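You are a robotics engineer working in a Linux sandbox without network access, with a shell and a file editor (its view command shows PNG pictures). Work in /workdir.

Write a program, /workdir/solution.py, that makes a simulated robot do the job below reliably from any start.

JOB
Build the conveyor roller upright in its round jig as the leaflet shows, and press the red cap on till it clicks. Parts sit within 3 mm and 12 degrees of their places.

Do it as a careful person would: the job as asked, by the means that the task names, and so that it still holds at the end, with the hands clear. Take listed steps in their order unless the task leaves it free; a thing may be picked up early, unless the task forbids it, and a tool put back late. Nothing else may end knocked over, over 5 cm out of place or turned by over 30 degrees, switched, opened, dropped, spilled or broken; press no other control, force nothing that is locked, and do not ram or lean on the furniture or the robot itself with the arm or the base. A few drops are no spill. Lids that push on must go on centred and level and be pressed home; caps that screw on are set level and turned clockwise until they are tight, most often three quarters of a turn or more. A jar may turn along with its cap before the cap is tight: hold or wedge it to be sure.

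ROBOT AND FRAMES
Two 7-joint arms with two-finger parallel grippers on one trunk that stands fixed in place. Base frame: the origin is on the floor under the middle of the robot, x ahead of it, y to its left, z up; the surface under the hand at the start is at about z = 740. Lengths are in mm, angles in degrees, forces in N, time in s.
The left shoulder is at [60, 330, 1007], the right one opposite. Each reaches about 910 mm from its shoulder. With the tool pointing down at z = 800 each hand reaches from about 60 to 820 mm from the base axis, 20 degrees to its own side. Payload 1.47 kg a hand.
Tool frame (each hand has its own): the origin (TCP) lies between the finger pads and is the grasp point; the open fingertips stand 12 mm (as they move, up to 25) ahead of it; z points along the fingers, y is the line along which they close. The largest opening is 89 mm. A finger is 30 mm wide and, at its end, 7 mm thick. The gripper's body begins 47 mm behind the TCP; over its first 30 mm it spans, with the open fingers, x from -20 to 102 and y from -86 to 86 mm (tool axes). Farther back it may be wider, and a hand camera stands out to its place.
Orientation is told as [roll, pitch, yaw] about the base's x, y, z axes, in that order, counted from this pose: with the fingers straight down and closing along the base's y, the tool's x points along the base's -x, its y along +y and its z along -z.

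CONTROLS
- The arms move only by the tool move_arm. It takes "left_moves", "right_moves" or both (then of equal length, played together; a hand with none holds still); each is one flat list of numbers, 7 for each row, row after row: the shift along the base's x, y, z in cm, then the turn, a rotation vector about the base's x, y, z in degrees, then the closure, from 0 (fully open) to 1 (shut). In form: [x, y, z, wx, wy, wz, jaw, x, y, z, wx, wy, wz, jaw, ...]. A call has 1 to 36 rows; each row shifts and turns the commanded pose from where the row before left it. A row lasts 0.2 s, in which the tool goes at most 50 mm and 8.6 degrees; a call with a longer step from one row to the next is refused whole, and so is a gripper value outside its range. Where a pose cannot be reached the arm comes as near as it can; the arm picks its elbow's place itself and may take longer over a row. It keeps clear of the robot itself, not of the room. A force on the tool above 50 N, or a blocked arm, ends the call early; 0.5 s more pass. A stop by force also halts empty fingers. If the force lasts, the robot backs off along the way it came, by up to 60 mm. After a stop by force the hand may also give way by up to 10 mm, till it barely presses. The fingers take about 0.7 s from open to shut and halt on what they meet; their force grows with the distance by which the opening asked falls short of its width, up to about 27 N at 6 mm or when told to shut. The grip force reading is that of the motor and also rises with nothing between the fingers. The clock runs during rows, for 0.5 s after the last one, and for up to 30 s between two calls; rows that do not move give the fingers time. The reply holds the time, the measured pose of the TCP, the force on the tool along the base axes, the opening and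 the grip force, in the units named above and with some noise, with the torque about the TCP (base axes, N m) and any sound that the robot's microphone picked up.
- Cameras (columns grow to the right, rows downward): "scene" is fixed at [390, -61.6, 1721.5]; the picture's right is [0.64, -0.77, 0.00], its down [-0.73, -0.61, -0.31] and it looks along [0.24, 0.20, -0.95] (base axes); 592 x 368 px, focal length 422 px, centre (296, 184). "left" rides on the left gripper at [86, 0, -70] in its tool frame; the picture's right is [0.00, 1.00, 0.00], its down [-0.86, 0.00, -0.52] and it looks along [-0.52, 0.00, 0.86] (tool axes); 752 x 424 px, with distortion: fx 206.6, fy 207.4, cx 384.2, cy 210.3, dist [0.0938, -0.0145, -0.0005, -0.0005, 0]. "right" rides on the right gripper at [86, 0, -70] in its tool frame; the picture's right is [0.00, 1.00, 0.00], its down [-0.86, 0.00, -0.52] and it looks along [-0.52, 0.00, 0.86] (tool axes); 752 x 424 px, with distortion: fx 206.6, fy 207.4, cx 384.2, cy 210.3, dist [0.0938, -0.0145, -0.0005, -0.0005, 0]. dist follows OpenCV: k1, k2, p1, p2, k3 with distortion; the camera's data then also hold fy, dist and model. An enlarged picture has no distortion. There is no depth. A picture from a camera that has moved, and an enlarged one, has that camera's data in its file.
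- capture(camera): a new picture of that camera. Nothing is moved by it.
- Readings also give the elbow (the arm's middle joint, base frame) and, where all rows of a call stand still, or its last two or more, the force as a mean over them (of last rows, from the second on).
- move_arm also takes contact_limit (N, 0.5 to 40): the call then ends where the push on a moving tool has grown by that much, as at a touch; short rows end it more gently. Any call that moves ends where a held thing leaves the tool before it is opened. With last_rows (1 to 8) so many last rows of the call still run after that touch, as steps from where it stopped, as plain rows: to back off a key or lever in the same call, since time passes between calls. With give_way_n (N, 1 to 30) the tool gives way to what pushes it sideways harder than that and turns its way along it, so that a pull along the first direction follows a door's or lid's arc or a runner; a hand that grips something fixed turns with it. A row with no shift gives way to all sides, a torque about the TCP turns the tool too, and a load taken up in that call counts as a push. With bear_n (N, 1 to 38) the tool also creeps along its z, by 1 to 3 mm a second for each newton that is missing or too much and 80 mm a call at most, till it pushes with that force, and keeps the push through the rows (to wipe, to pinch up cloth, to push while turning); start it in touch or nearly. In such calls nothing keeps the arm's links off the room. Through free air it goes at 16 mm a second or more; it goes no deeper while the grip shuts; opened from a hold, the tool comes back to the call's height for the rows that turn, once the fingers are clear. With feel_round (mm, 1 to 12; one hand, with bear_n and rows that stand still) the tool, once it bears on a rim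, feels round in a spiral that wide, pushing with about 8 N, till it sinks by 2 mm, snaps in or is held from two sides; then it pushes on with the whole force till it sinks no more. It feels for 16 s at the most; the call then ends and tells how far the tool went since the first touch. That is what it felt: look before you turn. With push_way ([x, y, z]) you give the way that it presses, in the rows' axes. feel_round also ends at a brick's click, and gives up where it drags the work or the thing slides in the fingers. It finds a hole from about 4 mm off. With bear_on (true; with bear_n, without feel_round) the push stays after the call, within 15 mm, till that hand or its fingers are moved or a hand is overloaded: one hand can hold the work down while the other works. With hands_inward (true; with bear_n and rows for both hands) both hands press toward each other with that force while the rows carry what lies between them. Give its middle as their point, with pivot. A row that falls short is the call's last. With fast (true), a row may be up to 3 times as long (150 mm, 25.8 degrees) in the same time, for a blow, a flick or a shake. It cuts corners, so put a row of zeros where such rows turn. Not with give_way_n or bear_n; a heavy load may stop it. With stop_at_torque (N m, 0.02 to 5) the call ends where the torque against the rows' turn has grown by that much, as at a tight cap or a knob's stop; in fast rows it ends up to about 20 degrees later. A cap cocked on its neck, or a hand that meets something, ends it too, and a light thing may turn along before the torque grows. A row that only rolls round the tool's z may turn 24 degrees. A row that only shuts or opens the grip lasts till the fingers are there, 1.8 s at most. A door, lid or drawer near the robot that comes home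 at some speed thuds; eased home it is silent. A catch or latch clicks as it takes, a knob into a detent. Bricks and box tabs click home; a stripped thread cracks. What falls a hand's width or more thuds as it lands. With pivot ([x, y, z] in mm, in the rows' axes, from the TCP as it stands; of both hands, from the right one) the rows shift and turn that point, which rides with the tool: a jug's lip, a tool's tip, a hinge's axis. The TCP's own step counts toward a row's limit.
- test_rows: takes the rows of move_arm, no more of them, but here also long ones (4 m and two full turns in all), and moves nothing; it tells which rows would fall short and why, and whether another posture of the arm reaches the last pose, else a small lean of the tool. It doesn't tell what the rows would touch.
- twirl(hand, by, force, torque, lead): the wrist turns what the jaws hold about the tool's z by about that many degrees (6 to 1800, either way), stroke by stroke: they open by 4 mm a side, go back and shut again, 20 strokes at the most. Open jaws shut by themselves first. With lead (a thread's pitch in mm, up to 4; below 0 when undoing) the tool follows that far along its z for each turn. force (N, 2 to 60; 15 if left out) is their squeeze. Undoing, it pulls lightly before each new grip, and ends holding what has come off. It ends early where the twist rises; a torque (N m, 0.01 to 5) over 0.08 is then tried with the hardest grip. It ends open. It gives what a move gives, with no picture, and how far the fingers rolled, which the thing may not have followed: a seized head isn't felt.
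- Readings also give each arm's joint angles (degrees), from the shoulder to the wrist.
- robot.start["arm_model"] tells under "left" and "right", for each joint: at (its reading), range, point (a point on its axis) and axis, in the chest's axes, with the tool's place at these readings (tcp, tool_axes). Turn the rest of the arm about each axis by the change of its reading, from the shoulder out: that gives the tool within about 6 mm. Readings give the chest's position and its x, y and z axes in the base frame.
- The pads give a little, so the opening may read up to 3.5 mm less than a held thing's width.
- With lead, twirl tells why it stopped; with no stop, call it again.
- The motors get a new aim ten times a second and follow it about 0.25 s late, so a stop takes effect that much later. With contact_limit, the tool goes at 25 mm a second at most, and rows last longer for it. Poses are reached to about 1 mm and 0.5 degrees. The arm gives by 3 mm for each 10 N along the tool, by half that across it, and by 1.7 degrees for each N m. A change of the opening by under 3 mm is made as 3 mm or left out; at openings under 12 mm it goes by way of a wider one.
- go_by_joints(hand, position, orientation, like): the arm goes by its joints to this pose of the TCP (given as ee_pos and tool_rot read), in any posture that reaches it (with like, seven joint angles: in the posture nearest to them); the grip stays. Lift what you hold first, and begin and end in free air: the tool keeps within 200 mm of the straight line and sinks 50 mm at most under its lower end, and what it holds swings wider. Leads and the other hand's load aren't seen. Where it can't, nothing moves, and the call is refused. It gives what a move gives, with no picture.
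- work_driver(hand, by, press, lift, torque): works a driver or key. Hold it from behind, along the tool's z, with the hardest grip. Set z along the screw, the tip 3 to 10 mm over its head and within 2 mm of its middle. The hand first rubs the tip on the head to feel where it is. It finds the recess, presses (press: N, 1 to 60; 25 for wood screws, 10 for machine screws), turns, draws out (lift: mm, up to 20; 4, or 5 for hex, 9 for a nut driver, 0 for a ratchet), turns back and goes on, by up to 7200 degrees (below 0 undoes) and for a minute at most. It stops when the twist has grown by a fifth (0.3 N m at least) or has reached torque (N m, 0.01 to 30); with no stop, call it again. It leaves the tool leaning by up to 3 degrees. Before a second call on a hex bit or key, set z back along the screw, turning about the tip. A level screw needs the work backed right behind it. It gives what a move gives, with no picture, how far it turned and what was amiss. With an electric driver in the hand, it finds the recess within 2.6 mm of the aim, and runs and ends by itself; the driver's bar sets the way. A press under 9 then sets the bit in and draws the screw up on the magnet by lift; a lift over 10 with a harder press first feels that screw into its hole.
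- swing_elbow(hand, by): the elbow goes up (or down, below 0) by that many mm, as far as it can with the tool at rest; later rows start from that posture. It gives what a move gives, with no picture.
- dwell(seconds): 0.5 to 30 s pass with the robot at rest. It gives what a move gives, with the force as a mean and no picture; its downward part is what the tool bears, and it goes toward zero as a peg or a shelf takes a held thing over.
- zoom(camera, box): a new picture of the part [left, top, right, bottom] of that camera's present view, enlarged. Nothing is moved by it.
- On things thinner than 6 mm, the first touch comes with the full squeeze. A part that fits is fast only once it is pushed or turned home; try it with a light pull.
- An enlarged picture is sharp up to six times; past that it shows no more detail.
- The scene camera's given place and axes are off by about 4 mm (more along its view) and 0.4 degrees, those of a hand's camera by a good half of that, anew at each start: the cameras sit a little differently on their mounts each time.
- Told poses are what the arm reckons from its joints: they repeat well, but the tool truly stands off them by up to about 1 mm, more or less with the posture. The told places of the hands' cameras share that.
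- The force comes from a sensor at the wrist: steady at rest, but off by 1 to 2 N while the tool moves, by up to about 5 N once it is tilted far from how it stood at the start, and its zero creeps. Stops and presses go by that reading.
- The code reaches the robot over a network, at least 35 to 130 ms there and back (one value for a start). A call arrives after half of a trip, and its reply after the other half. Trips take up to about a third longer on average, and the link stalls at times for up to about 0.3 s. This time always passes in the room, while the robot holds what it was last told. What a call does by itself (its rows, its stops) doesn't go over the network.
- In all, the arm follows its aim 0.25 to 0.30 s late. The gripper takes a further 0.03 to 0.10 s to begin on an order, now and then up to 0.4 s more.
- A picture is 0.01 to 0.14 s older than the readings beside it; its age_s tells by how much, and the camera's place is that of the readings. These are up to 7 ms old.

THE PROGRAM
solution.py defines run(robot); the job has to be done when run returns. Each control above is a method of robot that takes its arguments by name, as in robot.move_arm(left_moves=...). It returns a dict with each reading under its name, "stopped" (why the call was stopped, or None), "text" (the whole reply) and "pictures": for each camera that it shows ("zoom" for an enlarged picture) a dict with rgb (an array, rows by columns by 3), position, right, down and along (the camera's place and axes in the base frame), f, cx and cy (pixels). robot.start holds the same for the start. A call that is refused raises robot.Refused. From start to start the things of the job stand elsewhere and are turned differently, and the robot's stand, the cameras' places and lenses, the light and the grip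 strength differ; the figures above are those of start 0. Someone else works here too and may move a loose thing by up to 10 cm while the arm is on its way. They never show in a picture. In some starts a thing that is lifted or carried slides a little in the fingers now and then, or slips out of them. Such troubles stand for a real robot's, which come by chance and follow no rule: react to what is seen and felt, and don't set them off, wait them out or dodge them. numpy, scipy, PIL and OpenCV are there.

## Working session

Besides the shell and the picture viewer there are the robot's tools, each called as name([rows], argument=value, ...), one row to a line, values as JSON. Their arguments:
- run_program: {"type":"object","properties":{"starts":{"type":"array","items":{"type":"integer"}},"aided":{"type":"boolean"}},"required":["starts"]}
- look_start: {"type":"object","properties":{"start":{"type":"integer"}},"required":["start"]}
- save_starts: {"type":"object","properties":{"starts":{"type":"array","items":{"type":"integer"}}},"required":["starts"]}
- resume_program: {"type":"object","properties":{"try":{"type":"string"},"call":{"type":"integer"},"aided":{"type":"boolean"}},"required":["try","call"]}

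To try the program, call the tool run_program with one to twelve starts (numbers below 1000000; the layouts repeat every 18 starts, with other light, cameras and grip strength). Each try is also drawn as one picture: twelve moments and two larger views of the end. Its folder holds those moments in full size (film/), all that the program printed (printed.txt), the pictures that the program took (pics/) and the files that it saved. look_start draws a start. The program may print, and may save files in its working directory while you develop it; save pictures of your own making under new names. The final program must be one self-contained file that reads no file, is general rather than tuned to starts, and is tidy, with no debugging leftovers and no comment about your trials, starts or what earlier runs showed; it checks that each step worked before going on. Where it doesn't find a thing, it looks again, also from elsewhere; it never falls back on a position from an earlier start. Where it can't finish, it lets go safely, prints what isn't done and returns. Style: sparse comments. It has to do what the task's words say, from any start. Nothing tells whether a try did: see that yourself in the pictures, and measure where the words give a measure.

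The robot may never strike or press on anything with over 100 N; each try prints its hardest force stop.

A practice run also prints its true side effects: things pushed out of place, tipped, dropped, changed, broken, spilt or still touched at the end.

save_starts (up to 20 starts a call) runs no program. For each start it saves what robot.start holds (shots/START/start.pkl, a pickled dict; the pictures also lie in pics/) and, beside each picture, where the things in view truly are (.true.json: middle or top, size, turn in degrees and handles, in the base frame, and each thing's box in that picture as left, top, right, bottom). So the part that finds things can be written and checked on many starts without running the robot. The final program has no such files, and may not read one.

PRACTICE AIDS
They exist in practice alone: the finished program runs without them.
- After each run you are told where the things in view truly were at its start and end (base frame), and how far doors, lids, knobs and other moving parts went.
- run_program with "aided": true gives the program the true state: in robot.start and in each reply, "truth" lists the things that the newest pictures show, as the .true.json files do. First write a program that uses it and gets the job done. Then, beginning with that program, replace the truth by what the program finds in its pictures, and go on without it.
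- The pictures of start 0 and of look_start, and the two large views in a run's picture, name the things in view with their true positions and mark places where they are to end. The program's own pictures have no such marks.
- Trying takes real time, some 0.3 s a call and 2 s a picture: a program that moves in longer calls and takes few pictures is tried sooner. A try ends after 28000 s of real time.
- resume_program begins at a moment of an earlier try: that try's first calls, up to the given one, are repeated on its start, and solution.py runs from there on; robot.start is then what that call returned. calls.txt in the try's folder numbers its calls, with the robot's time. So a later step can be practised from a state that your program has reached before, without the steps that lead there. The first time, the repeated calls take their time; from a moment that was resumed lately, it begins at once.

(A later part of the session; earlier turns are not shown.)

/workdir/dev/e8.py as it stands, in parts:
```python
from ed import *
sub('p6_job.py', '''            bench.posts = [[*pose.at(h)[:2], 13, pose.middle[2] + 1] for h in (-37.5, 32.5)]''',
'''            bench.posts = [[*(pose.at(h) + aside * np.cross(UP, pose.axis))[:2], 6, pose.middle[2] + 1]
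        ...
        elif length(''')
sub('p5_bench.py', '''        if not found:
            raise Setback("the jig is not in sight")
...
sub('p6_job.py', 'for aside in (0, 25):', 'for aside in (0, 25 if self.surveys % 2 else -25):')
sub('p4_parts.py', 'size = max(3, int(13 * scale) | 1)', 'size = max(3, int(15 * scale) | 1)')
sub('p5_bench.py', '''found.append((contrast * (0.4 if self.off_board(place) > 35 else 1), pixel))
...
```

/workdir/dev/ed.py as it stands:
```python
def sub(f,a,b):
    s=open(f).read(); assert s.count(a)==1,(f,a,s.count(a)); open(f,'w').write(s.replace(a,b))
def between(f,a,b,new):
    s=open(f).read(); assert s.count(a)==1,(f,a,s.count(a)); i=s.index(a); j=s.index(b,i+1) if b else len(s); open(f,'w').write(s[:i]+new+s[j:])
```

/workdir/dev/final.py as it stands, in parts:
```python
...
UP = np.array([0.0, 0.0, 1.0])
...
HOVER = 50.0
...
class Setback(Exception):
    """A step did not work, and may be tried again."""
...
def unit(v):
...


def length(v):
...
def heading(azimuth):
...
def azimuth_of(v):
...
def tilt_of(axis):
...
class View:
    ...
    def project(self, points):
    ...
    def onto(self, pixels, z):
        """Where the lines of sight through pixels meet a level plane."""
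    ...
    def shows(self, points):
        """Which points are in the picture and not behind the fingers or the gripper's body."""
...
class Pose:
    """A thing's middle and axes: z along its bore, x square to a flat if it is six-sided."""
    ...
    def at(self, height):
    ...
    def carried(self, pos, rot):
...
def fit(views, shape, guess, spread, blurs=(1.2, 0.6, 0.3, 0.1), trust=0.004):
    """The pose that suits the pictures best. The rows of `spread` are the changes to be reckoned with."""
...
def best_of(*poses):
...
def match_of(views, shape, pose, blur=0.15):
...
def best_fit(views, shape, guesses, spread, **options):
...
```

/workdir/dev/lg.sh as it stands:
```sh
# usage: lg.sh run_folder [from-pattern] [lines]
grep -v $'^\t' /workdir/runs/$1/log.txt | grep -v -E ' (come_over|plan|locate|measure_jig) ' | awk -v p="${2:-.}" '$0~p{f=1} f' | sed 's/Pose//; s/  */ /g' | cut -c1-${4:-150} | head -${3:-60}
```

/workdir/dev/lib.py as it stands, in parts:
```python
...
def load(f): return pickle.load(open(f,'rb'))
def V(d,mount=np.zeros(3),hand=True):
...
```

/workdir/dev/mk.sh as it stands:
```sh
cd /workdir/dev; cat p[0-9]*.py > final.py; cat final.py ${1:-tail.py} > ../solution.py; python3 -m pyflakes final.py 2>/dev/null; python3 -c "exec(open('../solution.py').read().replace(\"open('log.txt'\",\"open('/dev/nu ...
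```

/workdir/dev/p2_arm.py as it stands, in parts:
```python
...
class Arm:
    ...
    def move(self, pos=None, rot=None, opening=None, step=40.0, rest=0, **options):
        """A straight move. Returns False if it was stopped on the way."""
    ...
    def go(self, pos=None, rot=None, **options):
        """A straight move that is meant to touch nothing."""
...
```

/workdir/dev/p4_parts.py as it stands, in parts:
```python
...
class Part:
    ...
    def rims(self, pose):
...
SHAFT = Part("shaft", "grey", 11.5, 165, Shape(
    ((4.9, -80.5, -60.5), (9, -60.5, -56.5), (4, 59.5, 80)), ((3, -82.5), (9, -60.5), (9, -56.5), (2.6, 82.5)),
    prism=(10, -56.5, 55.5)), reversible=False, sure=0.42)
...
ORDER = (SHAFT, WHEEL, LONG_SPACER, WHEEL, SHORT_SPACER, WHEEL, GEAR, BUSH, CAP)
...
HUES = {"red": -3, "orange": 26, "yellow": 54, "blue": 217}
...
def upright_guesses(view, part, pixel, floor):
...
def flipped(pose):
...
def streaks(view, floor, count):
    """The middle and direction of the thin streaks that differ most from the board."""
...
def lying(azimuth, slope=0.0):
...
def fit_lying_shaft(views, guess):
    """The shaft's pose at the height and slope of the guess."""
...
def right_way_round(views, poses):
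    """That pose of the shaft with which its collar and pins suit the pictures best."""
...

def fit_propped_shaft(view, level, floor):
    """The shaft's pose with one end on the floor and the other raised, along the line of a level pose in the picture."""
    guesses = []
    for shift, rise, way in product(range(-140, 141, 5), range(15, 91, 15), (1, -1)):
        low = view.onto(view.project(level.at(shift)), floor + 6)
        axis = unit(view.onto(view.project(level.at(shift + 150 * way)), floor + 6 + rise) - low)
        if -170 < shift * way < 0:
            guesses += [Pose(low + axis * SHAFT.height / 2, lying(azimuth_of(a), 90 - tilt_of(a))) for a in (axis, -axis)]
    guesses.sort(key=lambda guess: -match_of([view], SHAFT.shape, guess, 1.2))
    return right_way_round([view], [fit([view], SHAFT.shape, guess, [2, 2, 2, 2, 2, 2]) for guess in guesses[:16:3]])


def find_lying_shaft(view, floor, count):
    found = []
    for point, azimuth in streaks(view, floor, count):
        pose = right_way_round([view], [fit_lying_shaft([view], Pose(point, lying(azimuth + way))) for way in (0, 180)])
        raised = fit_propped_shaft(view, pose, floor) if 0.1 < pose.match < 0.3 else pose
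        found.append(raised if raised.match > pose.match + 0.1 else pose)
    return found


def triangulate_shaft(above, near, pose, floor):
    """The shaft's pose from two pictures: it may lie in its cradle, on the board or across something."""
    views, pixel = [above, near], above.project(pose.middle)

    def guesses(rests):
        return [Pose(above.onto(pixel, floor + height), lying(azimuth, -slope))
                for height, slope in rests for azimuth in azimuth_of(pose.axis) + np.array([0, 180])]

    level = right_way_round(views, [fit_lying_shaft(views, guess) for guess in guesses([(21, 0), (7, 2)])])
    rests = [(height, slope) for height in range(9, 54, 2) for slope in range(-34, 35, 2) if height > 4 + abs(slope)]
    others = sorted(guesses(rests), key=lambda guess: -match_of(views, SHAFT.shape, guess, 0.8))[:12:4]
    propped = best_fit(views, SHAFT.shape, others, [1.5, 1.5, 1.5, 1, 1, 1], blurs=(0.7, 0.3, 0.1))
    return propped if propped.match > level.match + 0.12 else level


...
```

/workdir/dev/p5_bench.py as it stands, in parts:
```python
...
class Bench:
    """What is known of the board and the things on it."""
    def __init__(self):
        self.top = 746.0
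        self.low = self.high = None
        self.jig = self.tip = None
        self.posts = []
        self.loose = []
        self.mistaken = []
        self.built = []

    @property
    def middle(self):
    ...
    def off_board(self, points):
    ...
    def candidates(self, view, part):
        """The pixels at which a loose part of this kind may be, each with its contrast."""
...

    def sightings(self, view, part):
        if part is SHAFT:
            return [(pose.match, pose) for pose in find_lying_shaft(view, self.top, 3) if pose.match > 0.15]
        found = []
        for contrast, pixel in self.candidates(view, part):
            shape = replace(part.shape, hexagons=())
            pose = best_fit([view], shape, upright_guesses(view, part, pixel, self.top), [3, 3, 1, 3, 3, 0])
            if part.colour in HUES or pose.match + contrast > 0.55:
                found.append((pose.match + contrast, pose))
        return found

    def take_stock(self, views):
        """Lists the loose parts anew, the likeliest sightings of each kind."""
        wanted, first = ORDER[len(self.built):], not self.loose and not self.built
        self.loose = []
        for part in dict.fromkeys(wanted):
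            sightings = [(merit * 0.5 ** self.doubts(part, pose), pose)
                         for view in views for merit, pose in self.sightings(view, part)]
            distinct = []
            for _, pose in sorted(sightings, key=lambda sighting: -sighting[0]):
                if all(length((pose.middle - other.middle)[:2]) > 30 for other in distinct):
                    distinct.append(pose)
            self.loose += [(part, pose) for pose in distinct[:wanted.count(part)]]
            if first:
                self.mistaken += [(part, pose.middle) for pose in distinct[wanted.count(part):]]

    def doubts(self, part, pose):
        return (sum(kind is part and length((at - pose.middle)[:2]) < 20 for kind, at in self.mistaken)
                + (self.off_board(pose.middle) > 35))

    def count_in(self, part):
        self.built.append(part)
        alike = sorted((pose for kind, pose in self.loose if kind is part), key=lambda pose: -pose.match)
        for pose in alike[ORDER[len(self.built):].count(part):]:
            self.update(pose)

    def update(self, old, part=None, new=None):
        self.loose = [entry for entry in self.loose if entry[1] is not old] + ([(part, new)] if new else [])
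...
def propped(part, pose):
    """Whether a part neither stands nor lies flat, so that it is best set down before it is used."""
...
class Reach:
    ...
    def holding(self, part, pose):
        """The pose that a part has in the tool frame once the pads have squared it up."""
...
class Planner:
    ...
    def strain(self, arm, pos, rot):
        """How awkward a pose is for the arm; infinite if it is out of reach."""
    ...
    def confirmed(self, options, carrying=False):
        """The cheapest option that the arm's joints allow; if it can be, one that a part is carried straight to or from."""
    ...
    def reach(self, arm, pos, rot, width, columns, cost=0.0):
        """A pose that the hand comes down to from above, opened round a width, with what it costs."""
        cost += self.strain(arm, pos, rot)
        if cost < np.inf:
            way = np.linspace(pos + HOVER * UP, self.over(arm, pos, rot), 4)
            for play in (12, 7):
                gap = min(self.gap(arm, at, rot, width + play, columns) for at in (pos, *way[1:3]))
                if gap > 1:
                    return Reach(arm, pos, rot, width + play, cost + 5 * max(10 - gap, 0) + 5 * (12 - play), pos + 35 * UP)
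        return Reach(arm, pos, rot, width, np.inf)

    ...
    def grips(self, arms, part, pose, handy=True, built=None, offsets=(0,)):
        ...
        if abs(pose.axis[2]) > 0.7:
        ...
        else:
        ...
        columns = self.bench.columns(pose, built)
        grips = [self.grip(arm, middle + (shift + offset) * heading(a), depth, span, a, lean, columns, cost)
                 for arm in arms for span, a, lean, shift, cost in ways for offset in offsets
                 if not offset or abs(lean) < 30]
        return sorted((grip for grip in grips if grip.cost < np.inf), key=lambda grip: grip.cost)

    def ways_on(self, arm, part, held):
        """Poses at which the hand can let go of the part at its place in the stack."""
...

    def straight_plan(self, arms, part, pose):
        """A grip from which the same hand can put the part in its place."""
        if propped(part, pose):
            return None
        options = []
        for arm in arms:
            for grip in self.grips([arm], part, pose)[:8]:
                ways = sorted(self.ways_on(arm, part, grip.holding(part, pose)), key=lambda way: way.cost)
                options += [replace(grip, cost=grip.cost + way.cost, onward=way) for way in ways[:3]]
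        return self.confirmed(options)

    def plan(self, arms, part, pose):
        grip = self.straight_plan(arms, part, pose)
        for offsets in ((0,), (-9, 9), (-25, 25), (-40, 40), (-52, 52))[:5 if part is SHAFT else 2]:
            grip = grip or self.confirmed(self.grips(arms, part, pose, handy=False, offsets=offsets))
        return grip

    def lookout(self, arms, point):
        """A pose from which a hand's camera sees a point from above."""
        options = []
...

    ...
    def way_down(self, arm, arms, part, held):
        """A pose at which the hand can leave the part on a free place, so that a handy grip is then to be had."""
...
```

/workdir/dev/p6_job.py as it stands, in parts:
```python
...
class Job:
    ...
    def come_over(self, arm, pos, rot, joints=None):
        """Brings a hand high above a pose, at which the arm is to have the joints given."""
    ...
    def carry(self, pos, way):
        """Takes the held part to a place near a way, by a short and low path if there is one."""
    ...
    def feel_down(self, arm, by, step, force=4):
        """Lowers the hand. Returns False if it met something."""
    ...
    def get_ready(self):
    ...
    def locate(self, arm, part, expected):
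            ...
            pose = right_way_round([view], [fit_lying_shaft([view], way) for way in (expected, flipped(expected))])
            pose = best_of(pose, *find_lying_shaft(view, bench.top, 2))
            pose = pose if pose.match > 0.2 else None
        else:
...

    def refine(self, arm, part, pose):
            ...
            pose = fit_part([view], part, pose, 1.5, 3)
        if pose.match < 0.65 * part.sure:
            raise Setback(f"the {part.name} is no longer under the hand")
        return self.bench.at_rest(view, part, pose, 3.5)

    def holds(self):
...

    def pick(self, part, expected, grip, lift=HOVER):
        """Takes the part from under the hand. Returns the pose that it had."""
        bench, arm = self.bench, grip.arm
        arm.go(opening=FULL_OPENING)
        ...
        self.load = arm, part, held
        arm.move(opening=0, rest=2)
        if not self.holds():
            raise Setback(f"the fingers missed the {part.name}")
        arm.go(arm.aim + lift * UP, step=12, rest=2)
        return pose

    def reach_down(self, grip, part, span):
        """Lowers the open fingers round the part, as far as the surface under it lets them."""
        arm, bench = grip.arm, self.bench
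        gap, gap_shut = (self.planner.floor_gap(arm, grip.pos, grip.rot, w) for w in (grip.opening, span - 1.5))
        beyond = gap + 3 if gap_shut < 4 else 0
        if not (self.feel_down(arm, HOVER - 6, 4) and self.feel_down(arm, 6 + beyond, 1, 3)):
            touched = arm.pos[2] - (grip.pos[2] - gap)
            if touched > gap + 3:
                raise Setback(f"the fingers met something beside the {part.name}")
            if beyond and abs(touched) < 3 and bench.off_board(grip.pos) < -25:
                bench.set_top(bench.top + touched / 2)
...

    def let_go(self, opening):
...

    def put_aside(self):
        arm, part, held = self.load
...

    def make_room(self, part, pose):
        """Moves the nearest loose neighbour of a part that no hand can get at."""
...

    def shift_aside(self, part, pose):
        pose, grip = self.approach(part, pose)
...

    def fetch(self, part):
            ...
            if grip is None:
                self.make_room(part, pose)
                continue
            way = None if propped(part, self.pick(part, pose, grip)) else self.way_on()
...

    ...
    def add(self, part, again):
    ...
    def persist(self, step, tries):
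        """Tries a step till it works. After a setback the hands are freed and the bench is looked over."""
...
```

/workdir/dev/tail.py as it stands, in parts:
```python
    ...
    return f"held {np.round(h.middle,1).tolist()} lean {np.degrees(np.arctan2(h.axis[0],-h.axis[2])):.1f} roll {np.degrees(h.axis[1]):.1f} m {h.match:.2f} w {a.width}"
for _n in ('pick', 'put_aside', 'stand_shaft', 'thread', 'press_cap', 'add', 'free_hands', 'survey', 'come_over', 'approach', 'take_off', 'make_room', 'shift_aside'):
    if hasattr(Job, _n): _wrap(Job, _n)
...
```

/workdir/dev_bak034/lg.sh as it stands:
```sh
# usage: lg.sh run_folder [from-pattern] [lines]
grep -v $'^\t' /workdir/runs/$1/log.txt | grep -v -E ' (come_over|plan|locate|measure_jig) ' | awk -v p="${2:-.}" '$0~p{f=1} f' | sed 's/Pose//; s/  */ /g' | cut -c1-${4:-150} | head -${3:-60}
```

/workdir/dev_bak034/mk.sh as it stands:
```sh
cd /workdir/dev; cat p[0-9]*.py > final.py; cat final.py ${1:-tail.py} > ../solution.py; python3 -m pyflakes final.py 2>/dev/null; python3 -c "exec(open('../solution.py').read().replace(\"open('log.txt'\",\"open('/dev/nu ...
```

View /workdir/dev/o.png

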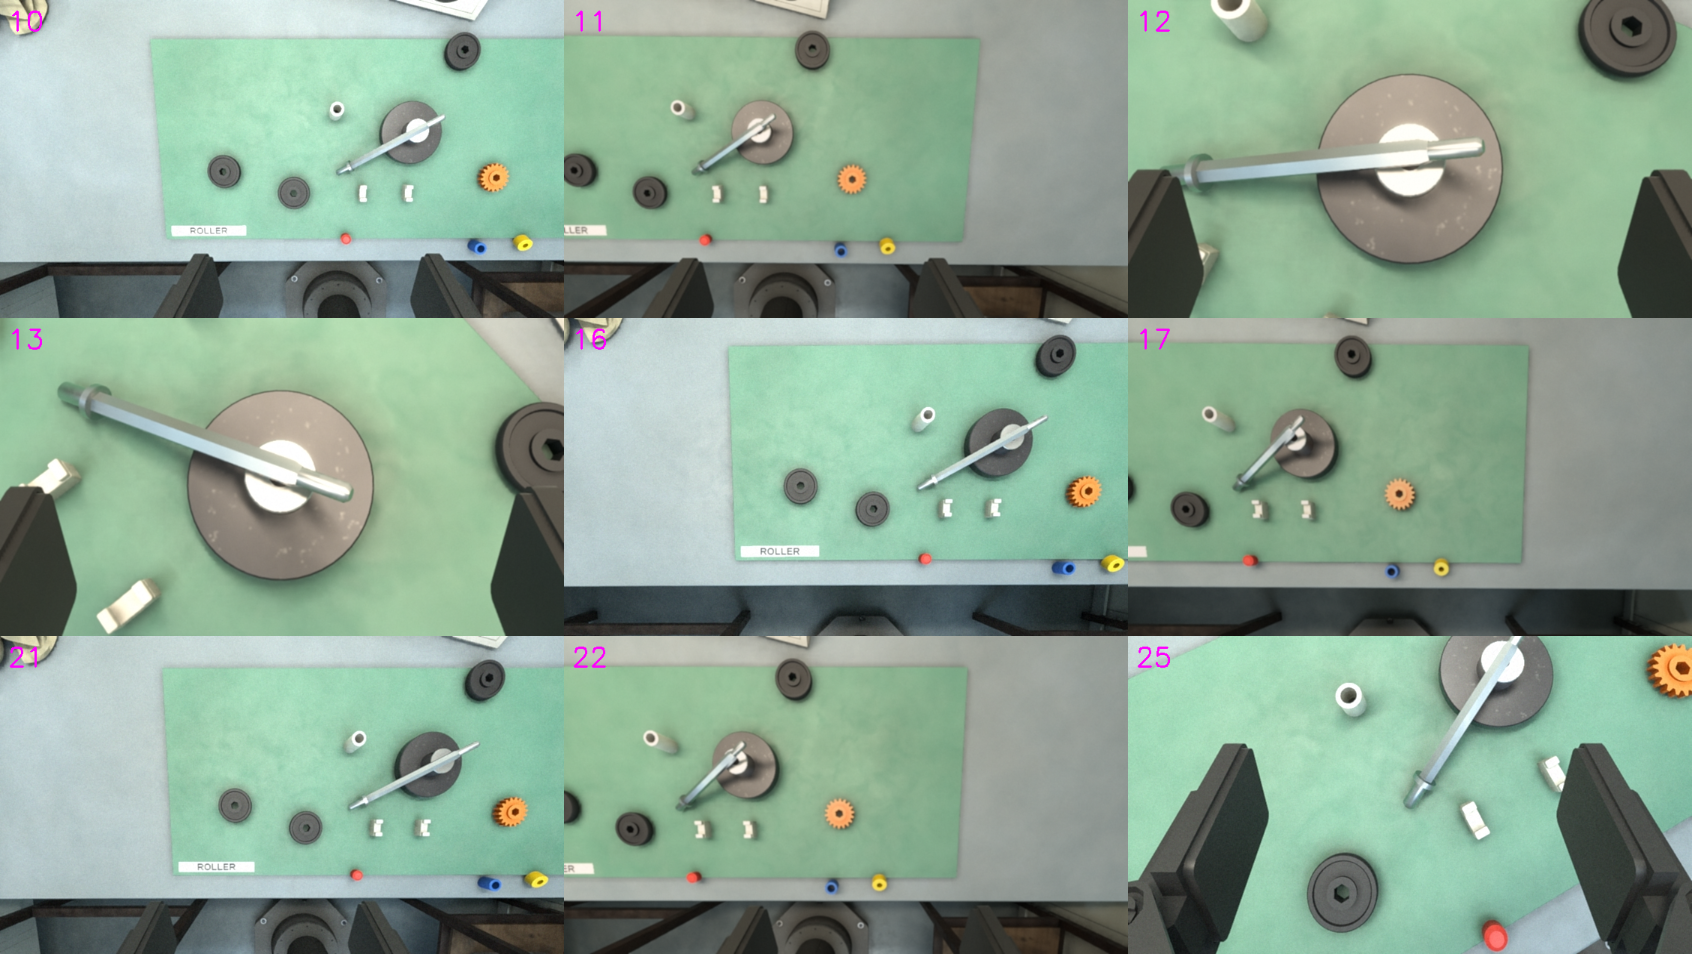

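```bash
cd /workdir/dev && sh lg.sh 034_start93 . 40 170; echo ......; sh lg.sh 034_start96 . 45 170; tail -32 taildrop.py; cat > t_prop2.py <<'EOF'
from lib import *
ims=[]
for s in (93,96):
    vs=load(f'/workdir/runs/034_start{s}/views.pkl'); print(len(vs))
    for n in (12,13,14):
        v=V(vs[n]); im=v.rgb.astype('u1').copy(); cv2.putText(im,f'{s}:{n}',(10,40),0,1.2,(255,0,255),2); ims.append(cv2.resize(im,(564,318)))
cv2.imwrite('/workdir/dev/o.png',np.vstack([np.hstack(ims[i:i+3]) for i in (0,3)])[...,::-1])
EOF
python3 t_prop2.py
```

```text
 21.8 20 calibrate -> [[3.5, 2.2, -1.8], [0.0, 0.0, 0.0]]
 31.4 28 calibrate -> [[3.5, 2.2, -1.8], [0.8, 1.7, 0.1]]
 31.4 28 survey
 54.6 102 take_stock -> board [525.1, -360.5] [826.5, 338.2] 746.1
 54.6 105 add shaft False
 54.6 105 approach shaft ([600.0, -8.2, 760.2] tilt 90.0@-90 spin 0.6 m 0.32)
 85.7 129 approach -> [([600.9, -9.5, 760.1] tilt 90.0@-90 spin 60.0 m 0.33), Reach(left [601.0, -13.0, 775.0] az 270 lean -12 cost 59)] 
 85.7 129 pick shaft ([600.9, -9.5, 760.1] tilt 90.0@-90 spin 60.0 m 0.33) Reach(left [601.0, -13.0, 775.0] az 270 lean -12 cost 59)
 88.3 157 refine -> ([600.2, -11.0, 766.8] tilt 90.0@-90 spin 2.1 m 0.37) 
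 107.3 170 pick -> ([600.2, -11.0, 766.8] tilt 90.0@-90 spin 2.1 m 0.37) 
 107.3 175 look_in_hand -> view9 held [0.6, 0.1, 14.7] lean 78.0 roll -0.0 m 0.55 w 11.2
 107.3 175 way_on -> Reach(left [684.0, 46.0, 850.0] az 0 lean 78 cost 1) 
 107.3 175 stand_shaft Reach(left [684.0, 46.0, 850.0] az 0 lean 78 cost 1)
 114.1 182 DROPPED shaft [602. 80. 873.]
 114.1 182 stand_shaft !! Setback('dropped on purpose') 
 114.1 182 free_hands
 117.4 184 survey
 127.0 215 take_stock -> board [526.1, -360.3] [825.8, 338.3] 746.1
 127.0 215 add shaft True
 149.9 233 approach shaft ([634.5, 21.3, 760.1] tilt 90.0@-42 spin 48.5 m 0.33)
 157.1 246 approach -> [([635.9, 23.9, 760.0] tilt 90.0@-41 spin 48.3 m 0.41), None] 
 157.1 246 make_room shaft ([635.9, 23.9, 760.0] tilt 90.0@-41 spin 48.3 m 0.41)
 157.1 247 shift_aside white spacer ([705.6, -58.0, 763.9] tilt 5.8@178 spin 0.1 m 0.34)
 157.1 247 approach white spacer ([705.6, -58.0, 763.9] tilt 5.8@178 spin 0.1 m 0.34)
 176.8 266 approach -> [([706.3, -59.8, 755.6] tilt 90.0@-80 spin 9.9 m 0.58), Reach(right [707.0, -64.0, 776.0] az 280 lean -20 cost 102)] 
 176.8 266 pick white spacer ([706.3, -59.8, 755.6] tilt 90.0@-80 spin 9.9 m 0.58) Reach(right [707.0, -64.0, 776.0] az 280 lean -20 cost 102)
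 179.3 269 refine -> ([705.8, -60.6, 755.6] tilt 90.0@100 spin 9.9 m 0.74) 
 192.8 282 pick -> ([705.8, -60.6, 755.6] tilt 90.0@100 spin 9.9 m 0.74) 
 192.8 282 put_aside
 192.8 282 way_down -> Reach(right [626.0, -125.0, 772.0] az 0 lean 70 cost 33) 
 196.9 287 DROPPED white spacer [ 659. -104. 820.]
 196.9 287 put_aside !! Setback('dropped on purpose') 
 196.9 287 free_hands
 200.4 290 survey
 211.2 323 take_stock -> board [525.2, -360.2] [826.2, 338.3] 746.0
 211.2 323 add shaft True
 231.7 339 approach shaft ([630.1, 14.5, 759.9] tilt 90.0@-41 spin 48.6 m 0.42)
 240.3 352 approach -> [([635.8, 23.9, 760.1] tilt 90.0@-41 spin 50.8 m 0.41), None] 
 240.3 352 make_room shaft ([635.8, 23.9, 760.1] tilt 90.0@-41 spin 50.8 m 0.41)
 240.3 352 make_room !! Setback('no hand can get at the shaft') 
......
 22.4 19 calibrate -> [[-1.9, -1.9, 5.5], [0.0, 0.0, 0.0]]
 32.0 27 calibrate -> [[-1.9, -1.9, 5.5], [0.7, 2.6, -1.0]]
 32.0 27 survey
 55.3 101 take_stock -> board [473.5, -359.7] [772.9, 339.6] 746.3
 55.3 102 add shaft False
 55.3 102 approach shaft ([548.6, -7.9, 760.1] tilt 90.0@-90 spin 0.1 m 0.34)
 86.7 140 approach -> [([549.8, -9.0, 760.3] tilt 90.0@-90 spin 59.4 m 0.34), Reach(left [550.0, -15.0, 776.0] az 270 lean -22 cost 49)] 
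 86.7 140 pick shaft ([549.8, -9.0, 760.3] tilt 90.0@-90 spin 59.4 m 0.34) Reach(left [550.0, -15.0, 776.0] az 270 lean -22 cost 49)
 89.3 153 refine -> ([549.7, -10.3, 767.0] tilt 90.0@-90 spin 8.5 m 0.44) 
 107.8 167 pick -> ([549.7, -10.3, 767.0] tilt 90.0@-90 spin 8.5 m 0.44) 
 107.8 169 look_in_hand -> view9 held [1.2, 0.0, 17.4] lean 67.8 roll 0.0 m 0.55 w 11.5
 107.8 169 way_on -> Reach(left [647.0, 53.0, 853.0] az 360 lean 68 cost 2) 
 107.8 169 stand_shaft Reach(left [647.0, 53.0, 853.0] az 360 lean 68 cost 2)
 114.6 177 DROPPED shaft [561. 92. 877.]
 114.6 177 stand_shaft !! Setback('dropped on purpose') 
 114.6 177 free_hands
 118.1 179 survey
 129.0 224 take_stock -> board [473.6, -359.5] [773.2, 339.6] 746.3
 129.0 224 add shaft True
 151.4 239 approach shaft ([579.5, 11.3, 760.3] tilt 90.0@-46 spin 43.9 m 0.36)
 167.0 258 approach -> [([585.5, 19.8, 760.1] tilt 90.0@-46 spin 42.6 m 0.39), Reach(left [588.0, 18.0, 775.0] az 314 lean -12 cost 101)] 
 167.0 258 pick shaft ([585.5, 19.8, 760.1] tilt 90.0@-46 spin 42.6 m 0.39) Reach(left [588.0, 18.0, 775.0] az 314 lean -12 cost 101)
 169.6 269 refine -> ([584.2, 20.2, 753.0] tilt 92.0@-46 spin 40.1 m 0.40) 
 181.3 278 pick !! Setback('the fingers met something beside the shaft') 
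 181.3 278 free_hands
 184.1 281 survey
 192.6 312 take_stock -> board [472.8, -359.8] [772.4, 339.8] 746.3
 192.6 312 add shaft True
 212.9 329 approach shaft ([578.5, 10.0, 760.1] tilt 90.0@-47 spin 43.0 m 0.42)
 231.0 348 approach -> [([585.4, 19.5, 760.2] tilt 90.0@-46 spin 44.6 m 0.39), Reach(right [590.0, 15.0, 776.0] az 314 lean -22 cost 93)] 
 231.0 348 pick shaft ([585.4, 19.5, 760.2] tilt 90.0@-46 spin 44.6 m 0.39) Reach(right [590.0, 15.0, 776.0] az 314 lean -22 cost 93)
 233.6 361 refine -> ([584.4, 20.3, 753.0] tilt 92.0@-46 spin 29.9 m 0.47) 
 245.7 370 pick !! Setback('the fingers met something beside the shaft') 
 245.7 370 free_hands
 248.4 373 survey
 261.1 400 take_stock -> board [474.1, -359.4] [772.7, 339.2] 746.3
 261.1 400 add shaft True
 282.2 415 approach shaft ([579.7, 10.0, 760.1] tilt 90.0@-47 spin 42.9 m 0.43)
 300.2 433 approach -> [([585.3, 19.8, 759.8] tilt 90.0@-46 spin 43.0 m 0.41), Reach(right [590.0, 15.0, 776.0] az 314 lean -22 cost 93)] 
 300.2 433 pick shaft ([585.3, 19.8, 759.8] tilt 90.0@-46 spin 43.0 m 0.41) Reach(right [590.0, 15.0, 776.0] az 314 lean -22 cost 93)
 302.8 441 refine -> ([584.4, 20.6, 753.0] tilt 92.0@-46 spin 14.2 m 0.49) 
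 314.2 450 pick !! Setback('the fingers met something beside the shaft') 
 314.2 450 free_hands
 317.6 453 survey
 331.4 475 take_stock -> board [473.4, -359.6] [772.9, 339.3] 746.3
    finally: _state['verbose'] = False
Job.press_cap = _press2
_run = run
def run(robot):
    try: _run(_Spy(robot))
    except Exception: _p(traceback.format_exc()); print(traceback.format_exc()[-600:])
    pickle.dump(_views, open('views.pkl', 'wb'))

# ================= development only: let go of parts on the way, to exercise the recovery
_carry = Job.carry
_rng = None
def _carry2(self, pos, way):
    global _rng
    rot = way.rot
    arm, part, held = self.load
    if _rng is None: _rng = np.random.default_rng(int(abs(self.bench.jig.middle[:2]).sum() * 1000) + DROP_SEED)
    done = _state.setdefault('drops', {})
    if _rng.random() < DROP_P.get(part.colour, 0) and done.get(part.name, 0) < 1 and sum(done.values()) < 4:
        done[part.name] = done.get(part.name, 0) + 1
        share = _rng.uniform(0.15, 1.0)
        goal_pos = arm.aim + share * (pos - arm.aim)
        goal_rot = turn(share * turn_of(rot @ arm.aim_rot.T)) @ arm.aim_rot
        goal_pos[2] = max(goal_pos[2], min(pos[2], arm.aim[2]))
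        if self.planner.passable(part, held, [(goal_pos, goal_rot)], Reach(arm, goal_pos, goal_rot, 0, 0, goal_pos)):
            arm.go(goal_pos, goal_rot)
            arm.move(arm.aim + 30 * unit((arm.kinematics.shoulder - arm.aim) * [1, 1, 0] + _rng.normal(size=3) * [300, 300, 0]), opening=part.span(held) + 8, step=8, rest=3)
            _p('DROPPED', part.name, np.round(arm.pos))
            raise Setback('dropped on purpose')
    return _carry(self, pos, way)
Job.carry = _carry2
DROP_SEED = 7
DROP_P = {'grey': 0.5, 'black': 0.25, 'white': 0.5, 'blue': 0.4, 'orange': 0.4, 'yellow': 0.5, 'red': 0.8}
62
64
```

View /workdir/dev/o.png

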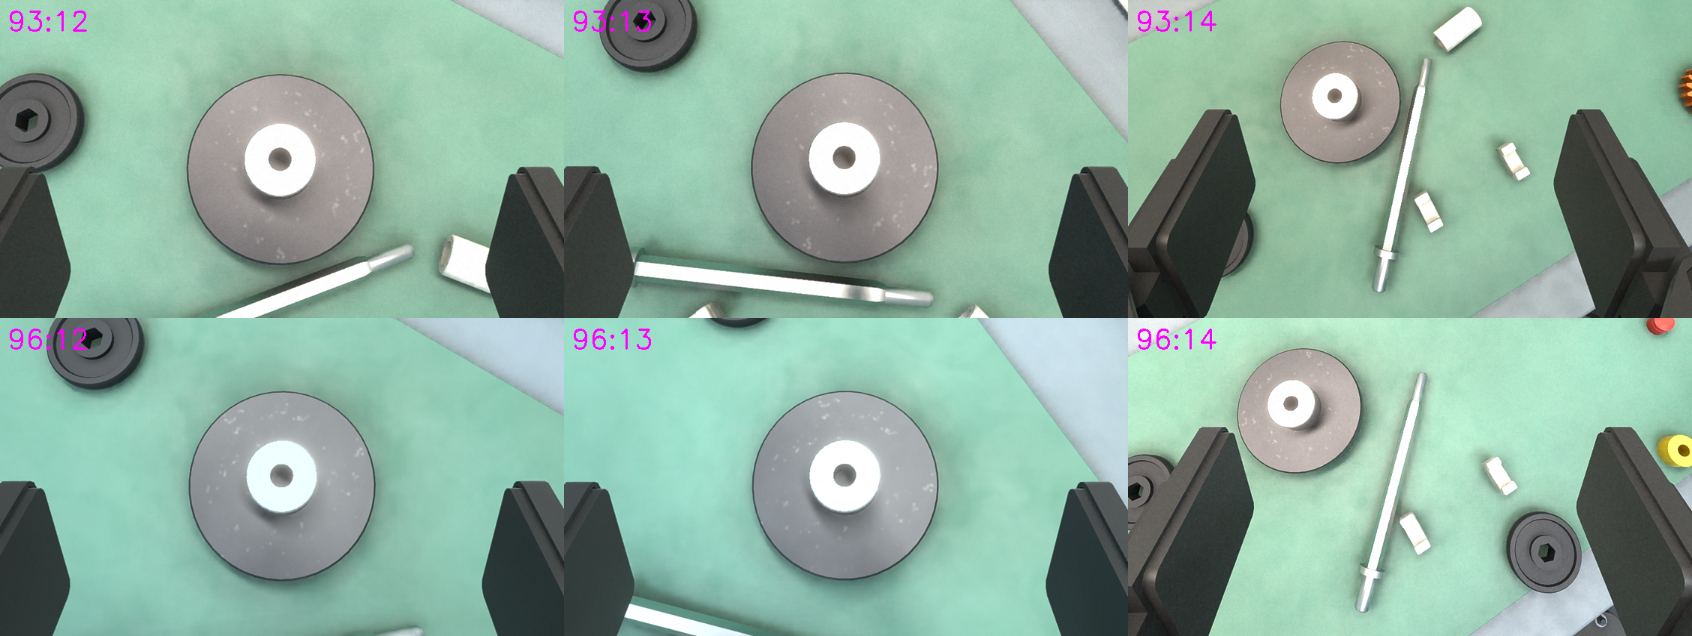

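```bash
cd /workdir/dev && cp -r ../dev ../dev_bak035 && grep -E 'shaft Pose' ../runs/034_start109/log.txt | grep -P '^\t' | head; cat > e9.py <<'EOF'
from ed import *
f='p4_parts.py'
between(f,'def fit_propped_shaft(','def triangulate_shaft(','''def find_lying_shaft(view, floor, count):
    return [right_way_round([view], [fit_lying_shaft([view], Pose(point, lying(azimuth + way))) for way in (0, 180)])
            for point, azimuth in streaks(view, floor, count)]


def fit_propped_shaft(views, view, level, floor):
    """The shaft's pose with one end raised, along the line that a level pose has in one of the pictures."""
    guesses = []
    for shift, rise, way in product(range(-160, 1, 5), range(15, 91, 15), (1, -1)):
        low = view.onto(view.project(level.at(shift * way)), floor + 6)
        axis = unit(view.onto(view.project(level.at((shift + 150) * way)), floor + 6 + rise) - low)
        guesses += [Pose(low + axis * SHAFT.height / 2, lying(azimuth_of(a), 90 - tilt_of(a))) for a in (axis, -axis)]
    guesses = [guess for guess in guesses if all(other.shows(SHAFT.rims(guess)).mean() > 0.6 for other in views)]
    guesses.sort(key=lambda guess: -match_of(views, SHAFT.shape, guess, 1.2))
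    fits = [fit(views, SHAFT.shape, guess, [2] * 6) for guess in guesses[:10:3]]
    return right_way_round(views, fits + [fit(views, SHAFT.shape, flipped(pose), [1] * 6) for pose in fits] + [level])


''')
f='p5_bench.py'
between(f,'    def sightings(','    def take_stock(','''    def shaft_sightings(self, views):
        level = [(view, pose) for view in views for pose in find_lying_shaft(view, self.top, 3) if pose.match > 0.1]
        poses = [pose for _, pose in level]
        if all(pose.match < 0.3 for pose in poses):
            poses += [fit_propped_shaft(views, view, pose, self.top) for view, pose in level]
        return [(pose.match, pose) for pose in poses if pose.match > 0.15]

    def sightings(self, views, part):
        if part is SHAFT:
            return self.shaft_sightings(views)
        found, shape = [], replace(part.shape, hexagons=())
        for view in views:
            for contrast, pixel in self.candidates(view, part):
                pose = best_fit([view], shape, upright_guesses(view, part, pixel, self.top), [3, 3, 1, 3, 3, 0])
                if part.colour in HUES or pose.match + contrast > 0.55:
                    found.append((pose.match + contrast, pose))
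        return found

''')
sub(f,'''            sightings = [(merit * 0.5 ** self.doubts(part, pose), pose)
                         for view in views for merit, pose in self.sightings(view, part)]
''','''            sightings = [(merit * 0.5 ** self.doubts(part, pose), pose) for merit, pose in self.sightings(views, part)]
''')
EOF
python3 e9.py; cat > t_prop.py <<'EOF'
from lib import *
vs=load('/workdir/runs/034_start109/views.pkl')
b=Bench(); b.top=746.4
for n in (10,16,21):
    views=[V(vs[n]),V(vs[n+1])]; t=time.time(); r=sorted(b.shaft_sightings(views),key=lambda s:-s[0])
    print(n,'%.1fs'%(time.time()-t),*['\n   %s az %.0f tilt %.0f m %.2f |'%(p.middle.round(),azimuth_of(p.axis),tilt_of(p.axis),p.match) for _,p in r])
EOF
python3 t_prop.py
```

```text
		shaft Pose([550.3, -7.1, 760.5] tilt 90.0@-90 spin 1.1 m 0.34)
		shaft Pose([483.5, 242.6, 760.4] tilt 90.0@-89 spin 0.2 m 0.44)
		shaft Pose([630.7, 207.0, 760.5] tilt 90.0@179 spin 29.5 m 0.21)
		shaft Pose([585.0, 59.5, 760.4] tilt 90.0@-65 spin 24.6 m 0.21)
		shaft Pose([480.3, 274.6, 760.5] tilt 90.0@-91 spin 0.2 m 0.26)
		shaft Pose([484.6, 200.2, 760.3] tilt 90.0@-90 spin 1.6 m 0.37)
		shaft Pose([479.8, 279.0, 760.3] tilt 90.0@-91 spin 60.0 m 0.27)
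		shaft Pose([482.4, 273.8, 760.4] tilt 90.0@-90 spin 60.0 m 0.27)
		shaft Pose([480.4, 271.2, 760.4] tilt 90.0@-90 spin 59.2 m 0.29)
		shaft Pose([488.7, 198.8, 760.4] tilt 90.0@-95 spin 55.2 m 0.24)
10 6.7s 
   [484. 223. 760.] az -89 tilt 90 m 0.42 | 
   [584.  38. 760.] az -56 tilt 90 m 0.23 | 
   [490. 270. 760.] az -90 tilt 90 m 0.20 | 
   [589.  52. 760.] az -64 tilt 90 m 0.19 |
16 14.6s 
   [620.  -6. 777.] az -59 tilt 68 m 0.26 | 
   [631. 207. 761.] az 178 tilt 90 m 0.21 | 
   [602.   4. 799.] az 111 tilt 127 m 0.18 | 
   [582.  59. 761.] az -67 tilt 90 m 0.18 |
21 16.4s 
   [618.  -3. 785.] az -61 tilt 64 m 0.26 | 
   [585.  60. 760.] az -65 tilt 90 m 0.21 | 
   [585.  60. 760.] az -65 tilt 90 m 0.21 | 
   [489. 291. 760.] az -90 tilt 90 m 0.21 | 
   [489. 291. 760.] az -90 tilt 90 m 0.21 |
```

```bash
cd /workdir/dev && cat > e9.py <<'EOF'
from ed import *
f='p5_bench.py'
sub(f,"        if all(pose.match < 0.3 for pose in poses):\n            poses += [fit_propped_shaft(views, view, pose, self.top) for view, pose in level]\n",
"        if all(pose.match < 0.3 or self.doubts(SHAFT, pose) for pose in poses):\n            poses += [fit_propped_shaft(views, view, pose, self.top) for view, pose in level]\n")
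between(f,"    def doubts(self","    def count_in(",'''    def doubts(self, part, pose):
        """How many reasons there are to distrust a sighting. The board's edge and label look much like the shaft."""
        along_edge = part is SHAFT and all(self.off_board(pose.at(h)) > -30 for h in (-60, 60))
        return (sum(kind is part and length((at - pose.middle)[:2]) < 20 for kind, at in self.mistaken)
                + 2 * along_edge + (self.off_board(pose.middle) > 35))

    def barred(self, pos, rot):
        """Whether the fingers have met something on their way down to about this pose."""
        return any(length((pos - at)[:2]) < 9 and abs(rot[:, 1] @ closing) > 0.95 for at, closing in self.bumps)

''')
sub(f,"        self.mistaken = []\n","        self.mistaken = []\n        self.bumps = []\n")
sub(f,'''        cost += self.strain(arm, pos, rot)
        if cost < np.inf:
            way = np.linspace''','''        cost += self.strain(arm, pos, rot)
        if cost < np.inf and not self.bench.barred(pos, rot):
            way = np.linspace''')
sub(f,'''        grips = [self.grip(arm, middle + (shift + offset) * heading(a), depth, span, a, lean, columns, cost)
                 for arm in arms for span, a, lean, shift, cost in ways for offset in offsets
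                 if not offset or abs(lean) < 30]
''','''        if part is SHAFT:
            grips = [self.grip(arm, pose.at(offset), depth, span, a, lean, columns, cost + 0.9 * abs(offset))
                     for arm in arms for span, a, lean, _, cost in ways for offset in offsets]
        else:
            grips = [self.grip(arm, middle + (shift + offset) * heading(a), depth, span, a, lean, columns, cost)
                     for arm in arms for span, a, lean, shift, cost in ways for offset in offsets
                     if not offset or abs(lean) < 30]
''')
between(f,"    def straight_plan(","    def lookout(",'''    def straight_plan(self, arms, part, pose):
        """A grip from which the same hand can put the part in its place."""
        if propped(part, pose):
            return None
        options = []
        offsets = (0, -14, 14, -27, 27) if part is SHAFT and self.bench.posts else (0,)
        for arm in arms:
            for grip in self.grips([arm], part, pose, offsets=offsets)[:8]:
                ways = sorted(self.ways_on(arm, part, grip.holding(part, pose)), key=lambda way: way.cost)
                options += [replace(grip, cost=grip.cost + way.cost, onward=way) for way in ways[:3]]
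        return self.confirmed(options)

    def plan(self, arms, part, pose):
        grip = self.straight_plan(arms, part, pose)
        for offsets in ((0, -14, 14, -27, 27), (-38, 40)) if part is SHAFT else ((0,), (-9, 9)):
            grip = grip or self.confirmed(self.grips(arms, part, pose, handy=False, offsets=offsets))
        return grip

''')
f='p6_job.py'
sub(f,'''            pose = best_of(pose, *find_lying_shaft(view, bench.top, 2))
''','''            pose = max([pose, *find_lying_shaft(view, bench.top, 2)], key=lambda p: p.match * 0.5 ** bench.doubts(part, p))
''')
sub(f,'''        if pose.match < 0.65 * part.sure:
            raise Setback(f"the {part.name} is no longer under the hand")
''','''        if pose.match < 0.65 * part.sure:
            self.bench.mistaken.append((part, pose.middle))
            raise Setback(f"the {part.name} is no longer under the hand")
''')
sub(f,'''    def pick(self, part, expected, grip, lift=HOVER):
        """Takes the part from under the hand. Returns the pose that it had."""
''','''    def take_hold(self, part, expected, grip):
        """Shuts the fingers on the part under the hand. Returns its pose."""
''')
sub(f,'''        arm.move(opening=0, rest=2)
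        if not self.holds():
            raise Setback(f"the fingers missed the {part.name}")
        arm.go(arm.aim + lift * UP, step=12, rest=2)
        return pose
''','''        arm.move(opening=0, rest=2)
        bench.bumps = []
        return pose

    def pick(self, part, expected, grip, lift=HOVER):
        """Lifts the part under the hand. Returns the pose that it had."""
        pose = self.take_hold(part, expected, grip)
        if not self.holds():
            raise Setback(f"the fingers missed the {part.name}")
        grip.arm.go(grip.arm.aim + lift * UP, step=12, rest=2)
        return pose
''')
sub(f,'''            if touched > gap + 3:
''','''            if touched > gap + 3:
                bench.bumps.append((grip.pos, grip.rot[:, 1]))
''')
between(f,"    def make_room(","    def shift_aside(",'''    def drag_out(self, pose):
        """Pulls the shaft by an end out of a gap too narrow for the fingers. Returns its new pose, if it has one."""
        for end in (-73, 72, -45, 50):
            pull = np.sign(end) * 60 * unit(pose.axis * [1, 1, 0])
            grip = self.planner.confirmed(self.planner.grips(self.arms, SHAFT, pose, handy=False, offsets=(end,)))
            if grip and self.bench.off_board(grip.pos + pull) < 25:
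                self.come_over(grip.arm, grip.pos, grip.rot, grip.joints)
                self.take_hold(SHAFT, pose, grip)
                grip.arm.shift(3 * UP, contact_limit=12)
                grip.arm.shift(pull, step=5, contact_limit=12)
                return self.leave(grip.arm.width + 12)
        return None

    def make_room(self, part, pose):
        """Gets a part that no hand can get at clear of its neighbours. Returns where it is then."""
        self.bench.bumps = []
        dragged = part is SHAFT and self.drag_out(pose)
        if dragged:
            return dragged
        for kind, other in sorted(self.bench.loose, key=lambda entry: length(entry[1].middle - pose.middle))[1:]:
            if length(other.middle - pose.middle) < 130 and self.planner.plan(self.arms, kind, other):
                self.shift_aside(kind, other)
                return pose
        raise Setback(f"no hand can get at the {part.name}")

''')
between(f,"    def put_aside(","    def drag_out(",'''    def leave(self, opening):
        """Lets go of a part that rests on the board. Returns its pose."""
        arm, part, held = self.load
        self.let_go(opening)
        pose = held.carried(arm.pos, arm.rot)
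        standing = abs(pose.axis[2]) > 0.7
        pose.middle[2] = self.bench.top + (part.height if standing else part.width) / 2
        pose.rot = pose.rot if standing else lying(azimuth_of(pose.axis))
        self.bench.update(None, part, pose)
        self.rise(arm)
        return pose

    def put_aside(self):
        arm, part, held = self.load
        way = self.planner.way_down(arm, self.arms, part, held)
        self.carry(way.entry, way)
        if self.feel_down(arm, 25, 3):
            self.feel_down(arm, 12, 1)
        return self.leave(way.opening)

''')
sub(f,"                self.make_room(part, pose)\n","                pose = self.make_room(part, pose)\n")
EOF
python3 e9.py; sed -i "s/'make_room', 'shift_aside')/'make_room', 'shift_aside', 'drag_out')/" tail.py taildrop.py; sh mk.sh taildrop.py; cat t_plan.py | head -40
```

```text
from lib import *
import re
class R: start=load('/workdir/shots/0/start.pkl')
job=Job(R); b=job.bench
b.low=np.array([525.,-360]); b.high=np.array([825.,340])
L=open('/workdir/runs/030_start36/log.txt').read()
jig=eval(re.findall(r'measure_jig ->\s+Pose\((\[.*?\])',L)[1]); print(jig)
b.jig=Pose(np.array(jig)); b.jig.middle[2]=766.5
m=re.search(r'refine -> Pose\((\[.*?\]) tilt \S+@(\S+)',L); p=Pose(np.array(eval(m[1])),lying(float(m[2]))); p.middle[2]=767
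b.posts=[[*(p.at(h) + aside * np.cross(UP, p.axis))[:2], 6, p.middle[2] + 1] for h in (-37.5, 32.5) for aside in (-7, 0, 7)]
s=Pose(np.array([659.5,13,753.]),lying(-89)); b.loose=[(SHAFT,s)]
t=time.time(); g=job.planner.plan(job.arms,SHAFT,s); print(g and (g.arm.side,g.pos,g.cost,g.holding(SHAFT,s).middle),time.time()-t)
if g:
    print(job.planner.way_down(g.arm,job.arms,SHAFT,g.holding(SHAFT,s)).pos)
```

```bash
cd /workdir/dev && cp taildrop.py tailshaft.py && cat >> tailshaft.py <<'EOF'
DROP_P = {'grey': 1.0}
def _build(self):
    self.persist(lambda again: self.get_ready(), 3)
    self.persist(lambda again: self.add(SHAFT, again), 7)
    self.bench.built = list(ORDER)
Job.build = _build
EOF
sh mk.sh tailshaft.py; python3 t_prop.py 2>&1 | tail -3
```

```text
    return np.maximum(self.low - points[..., :2], points[..., :2] - self.high).max(-1)
                      ~~~~~~~~~^~~~~~~~~~~~~~~~~
TypeError: unsupported operand type(s) for -: 'NoneType' and 'float'
```

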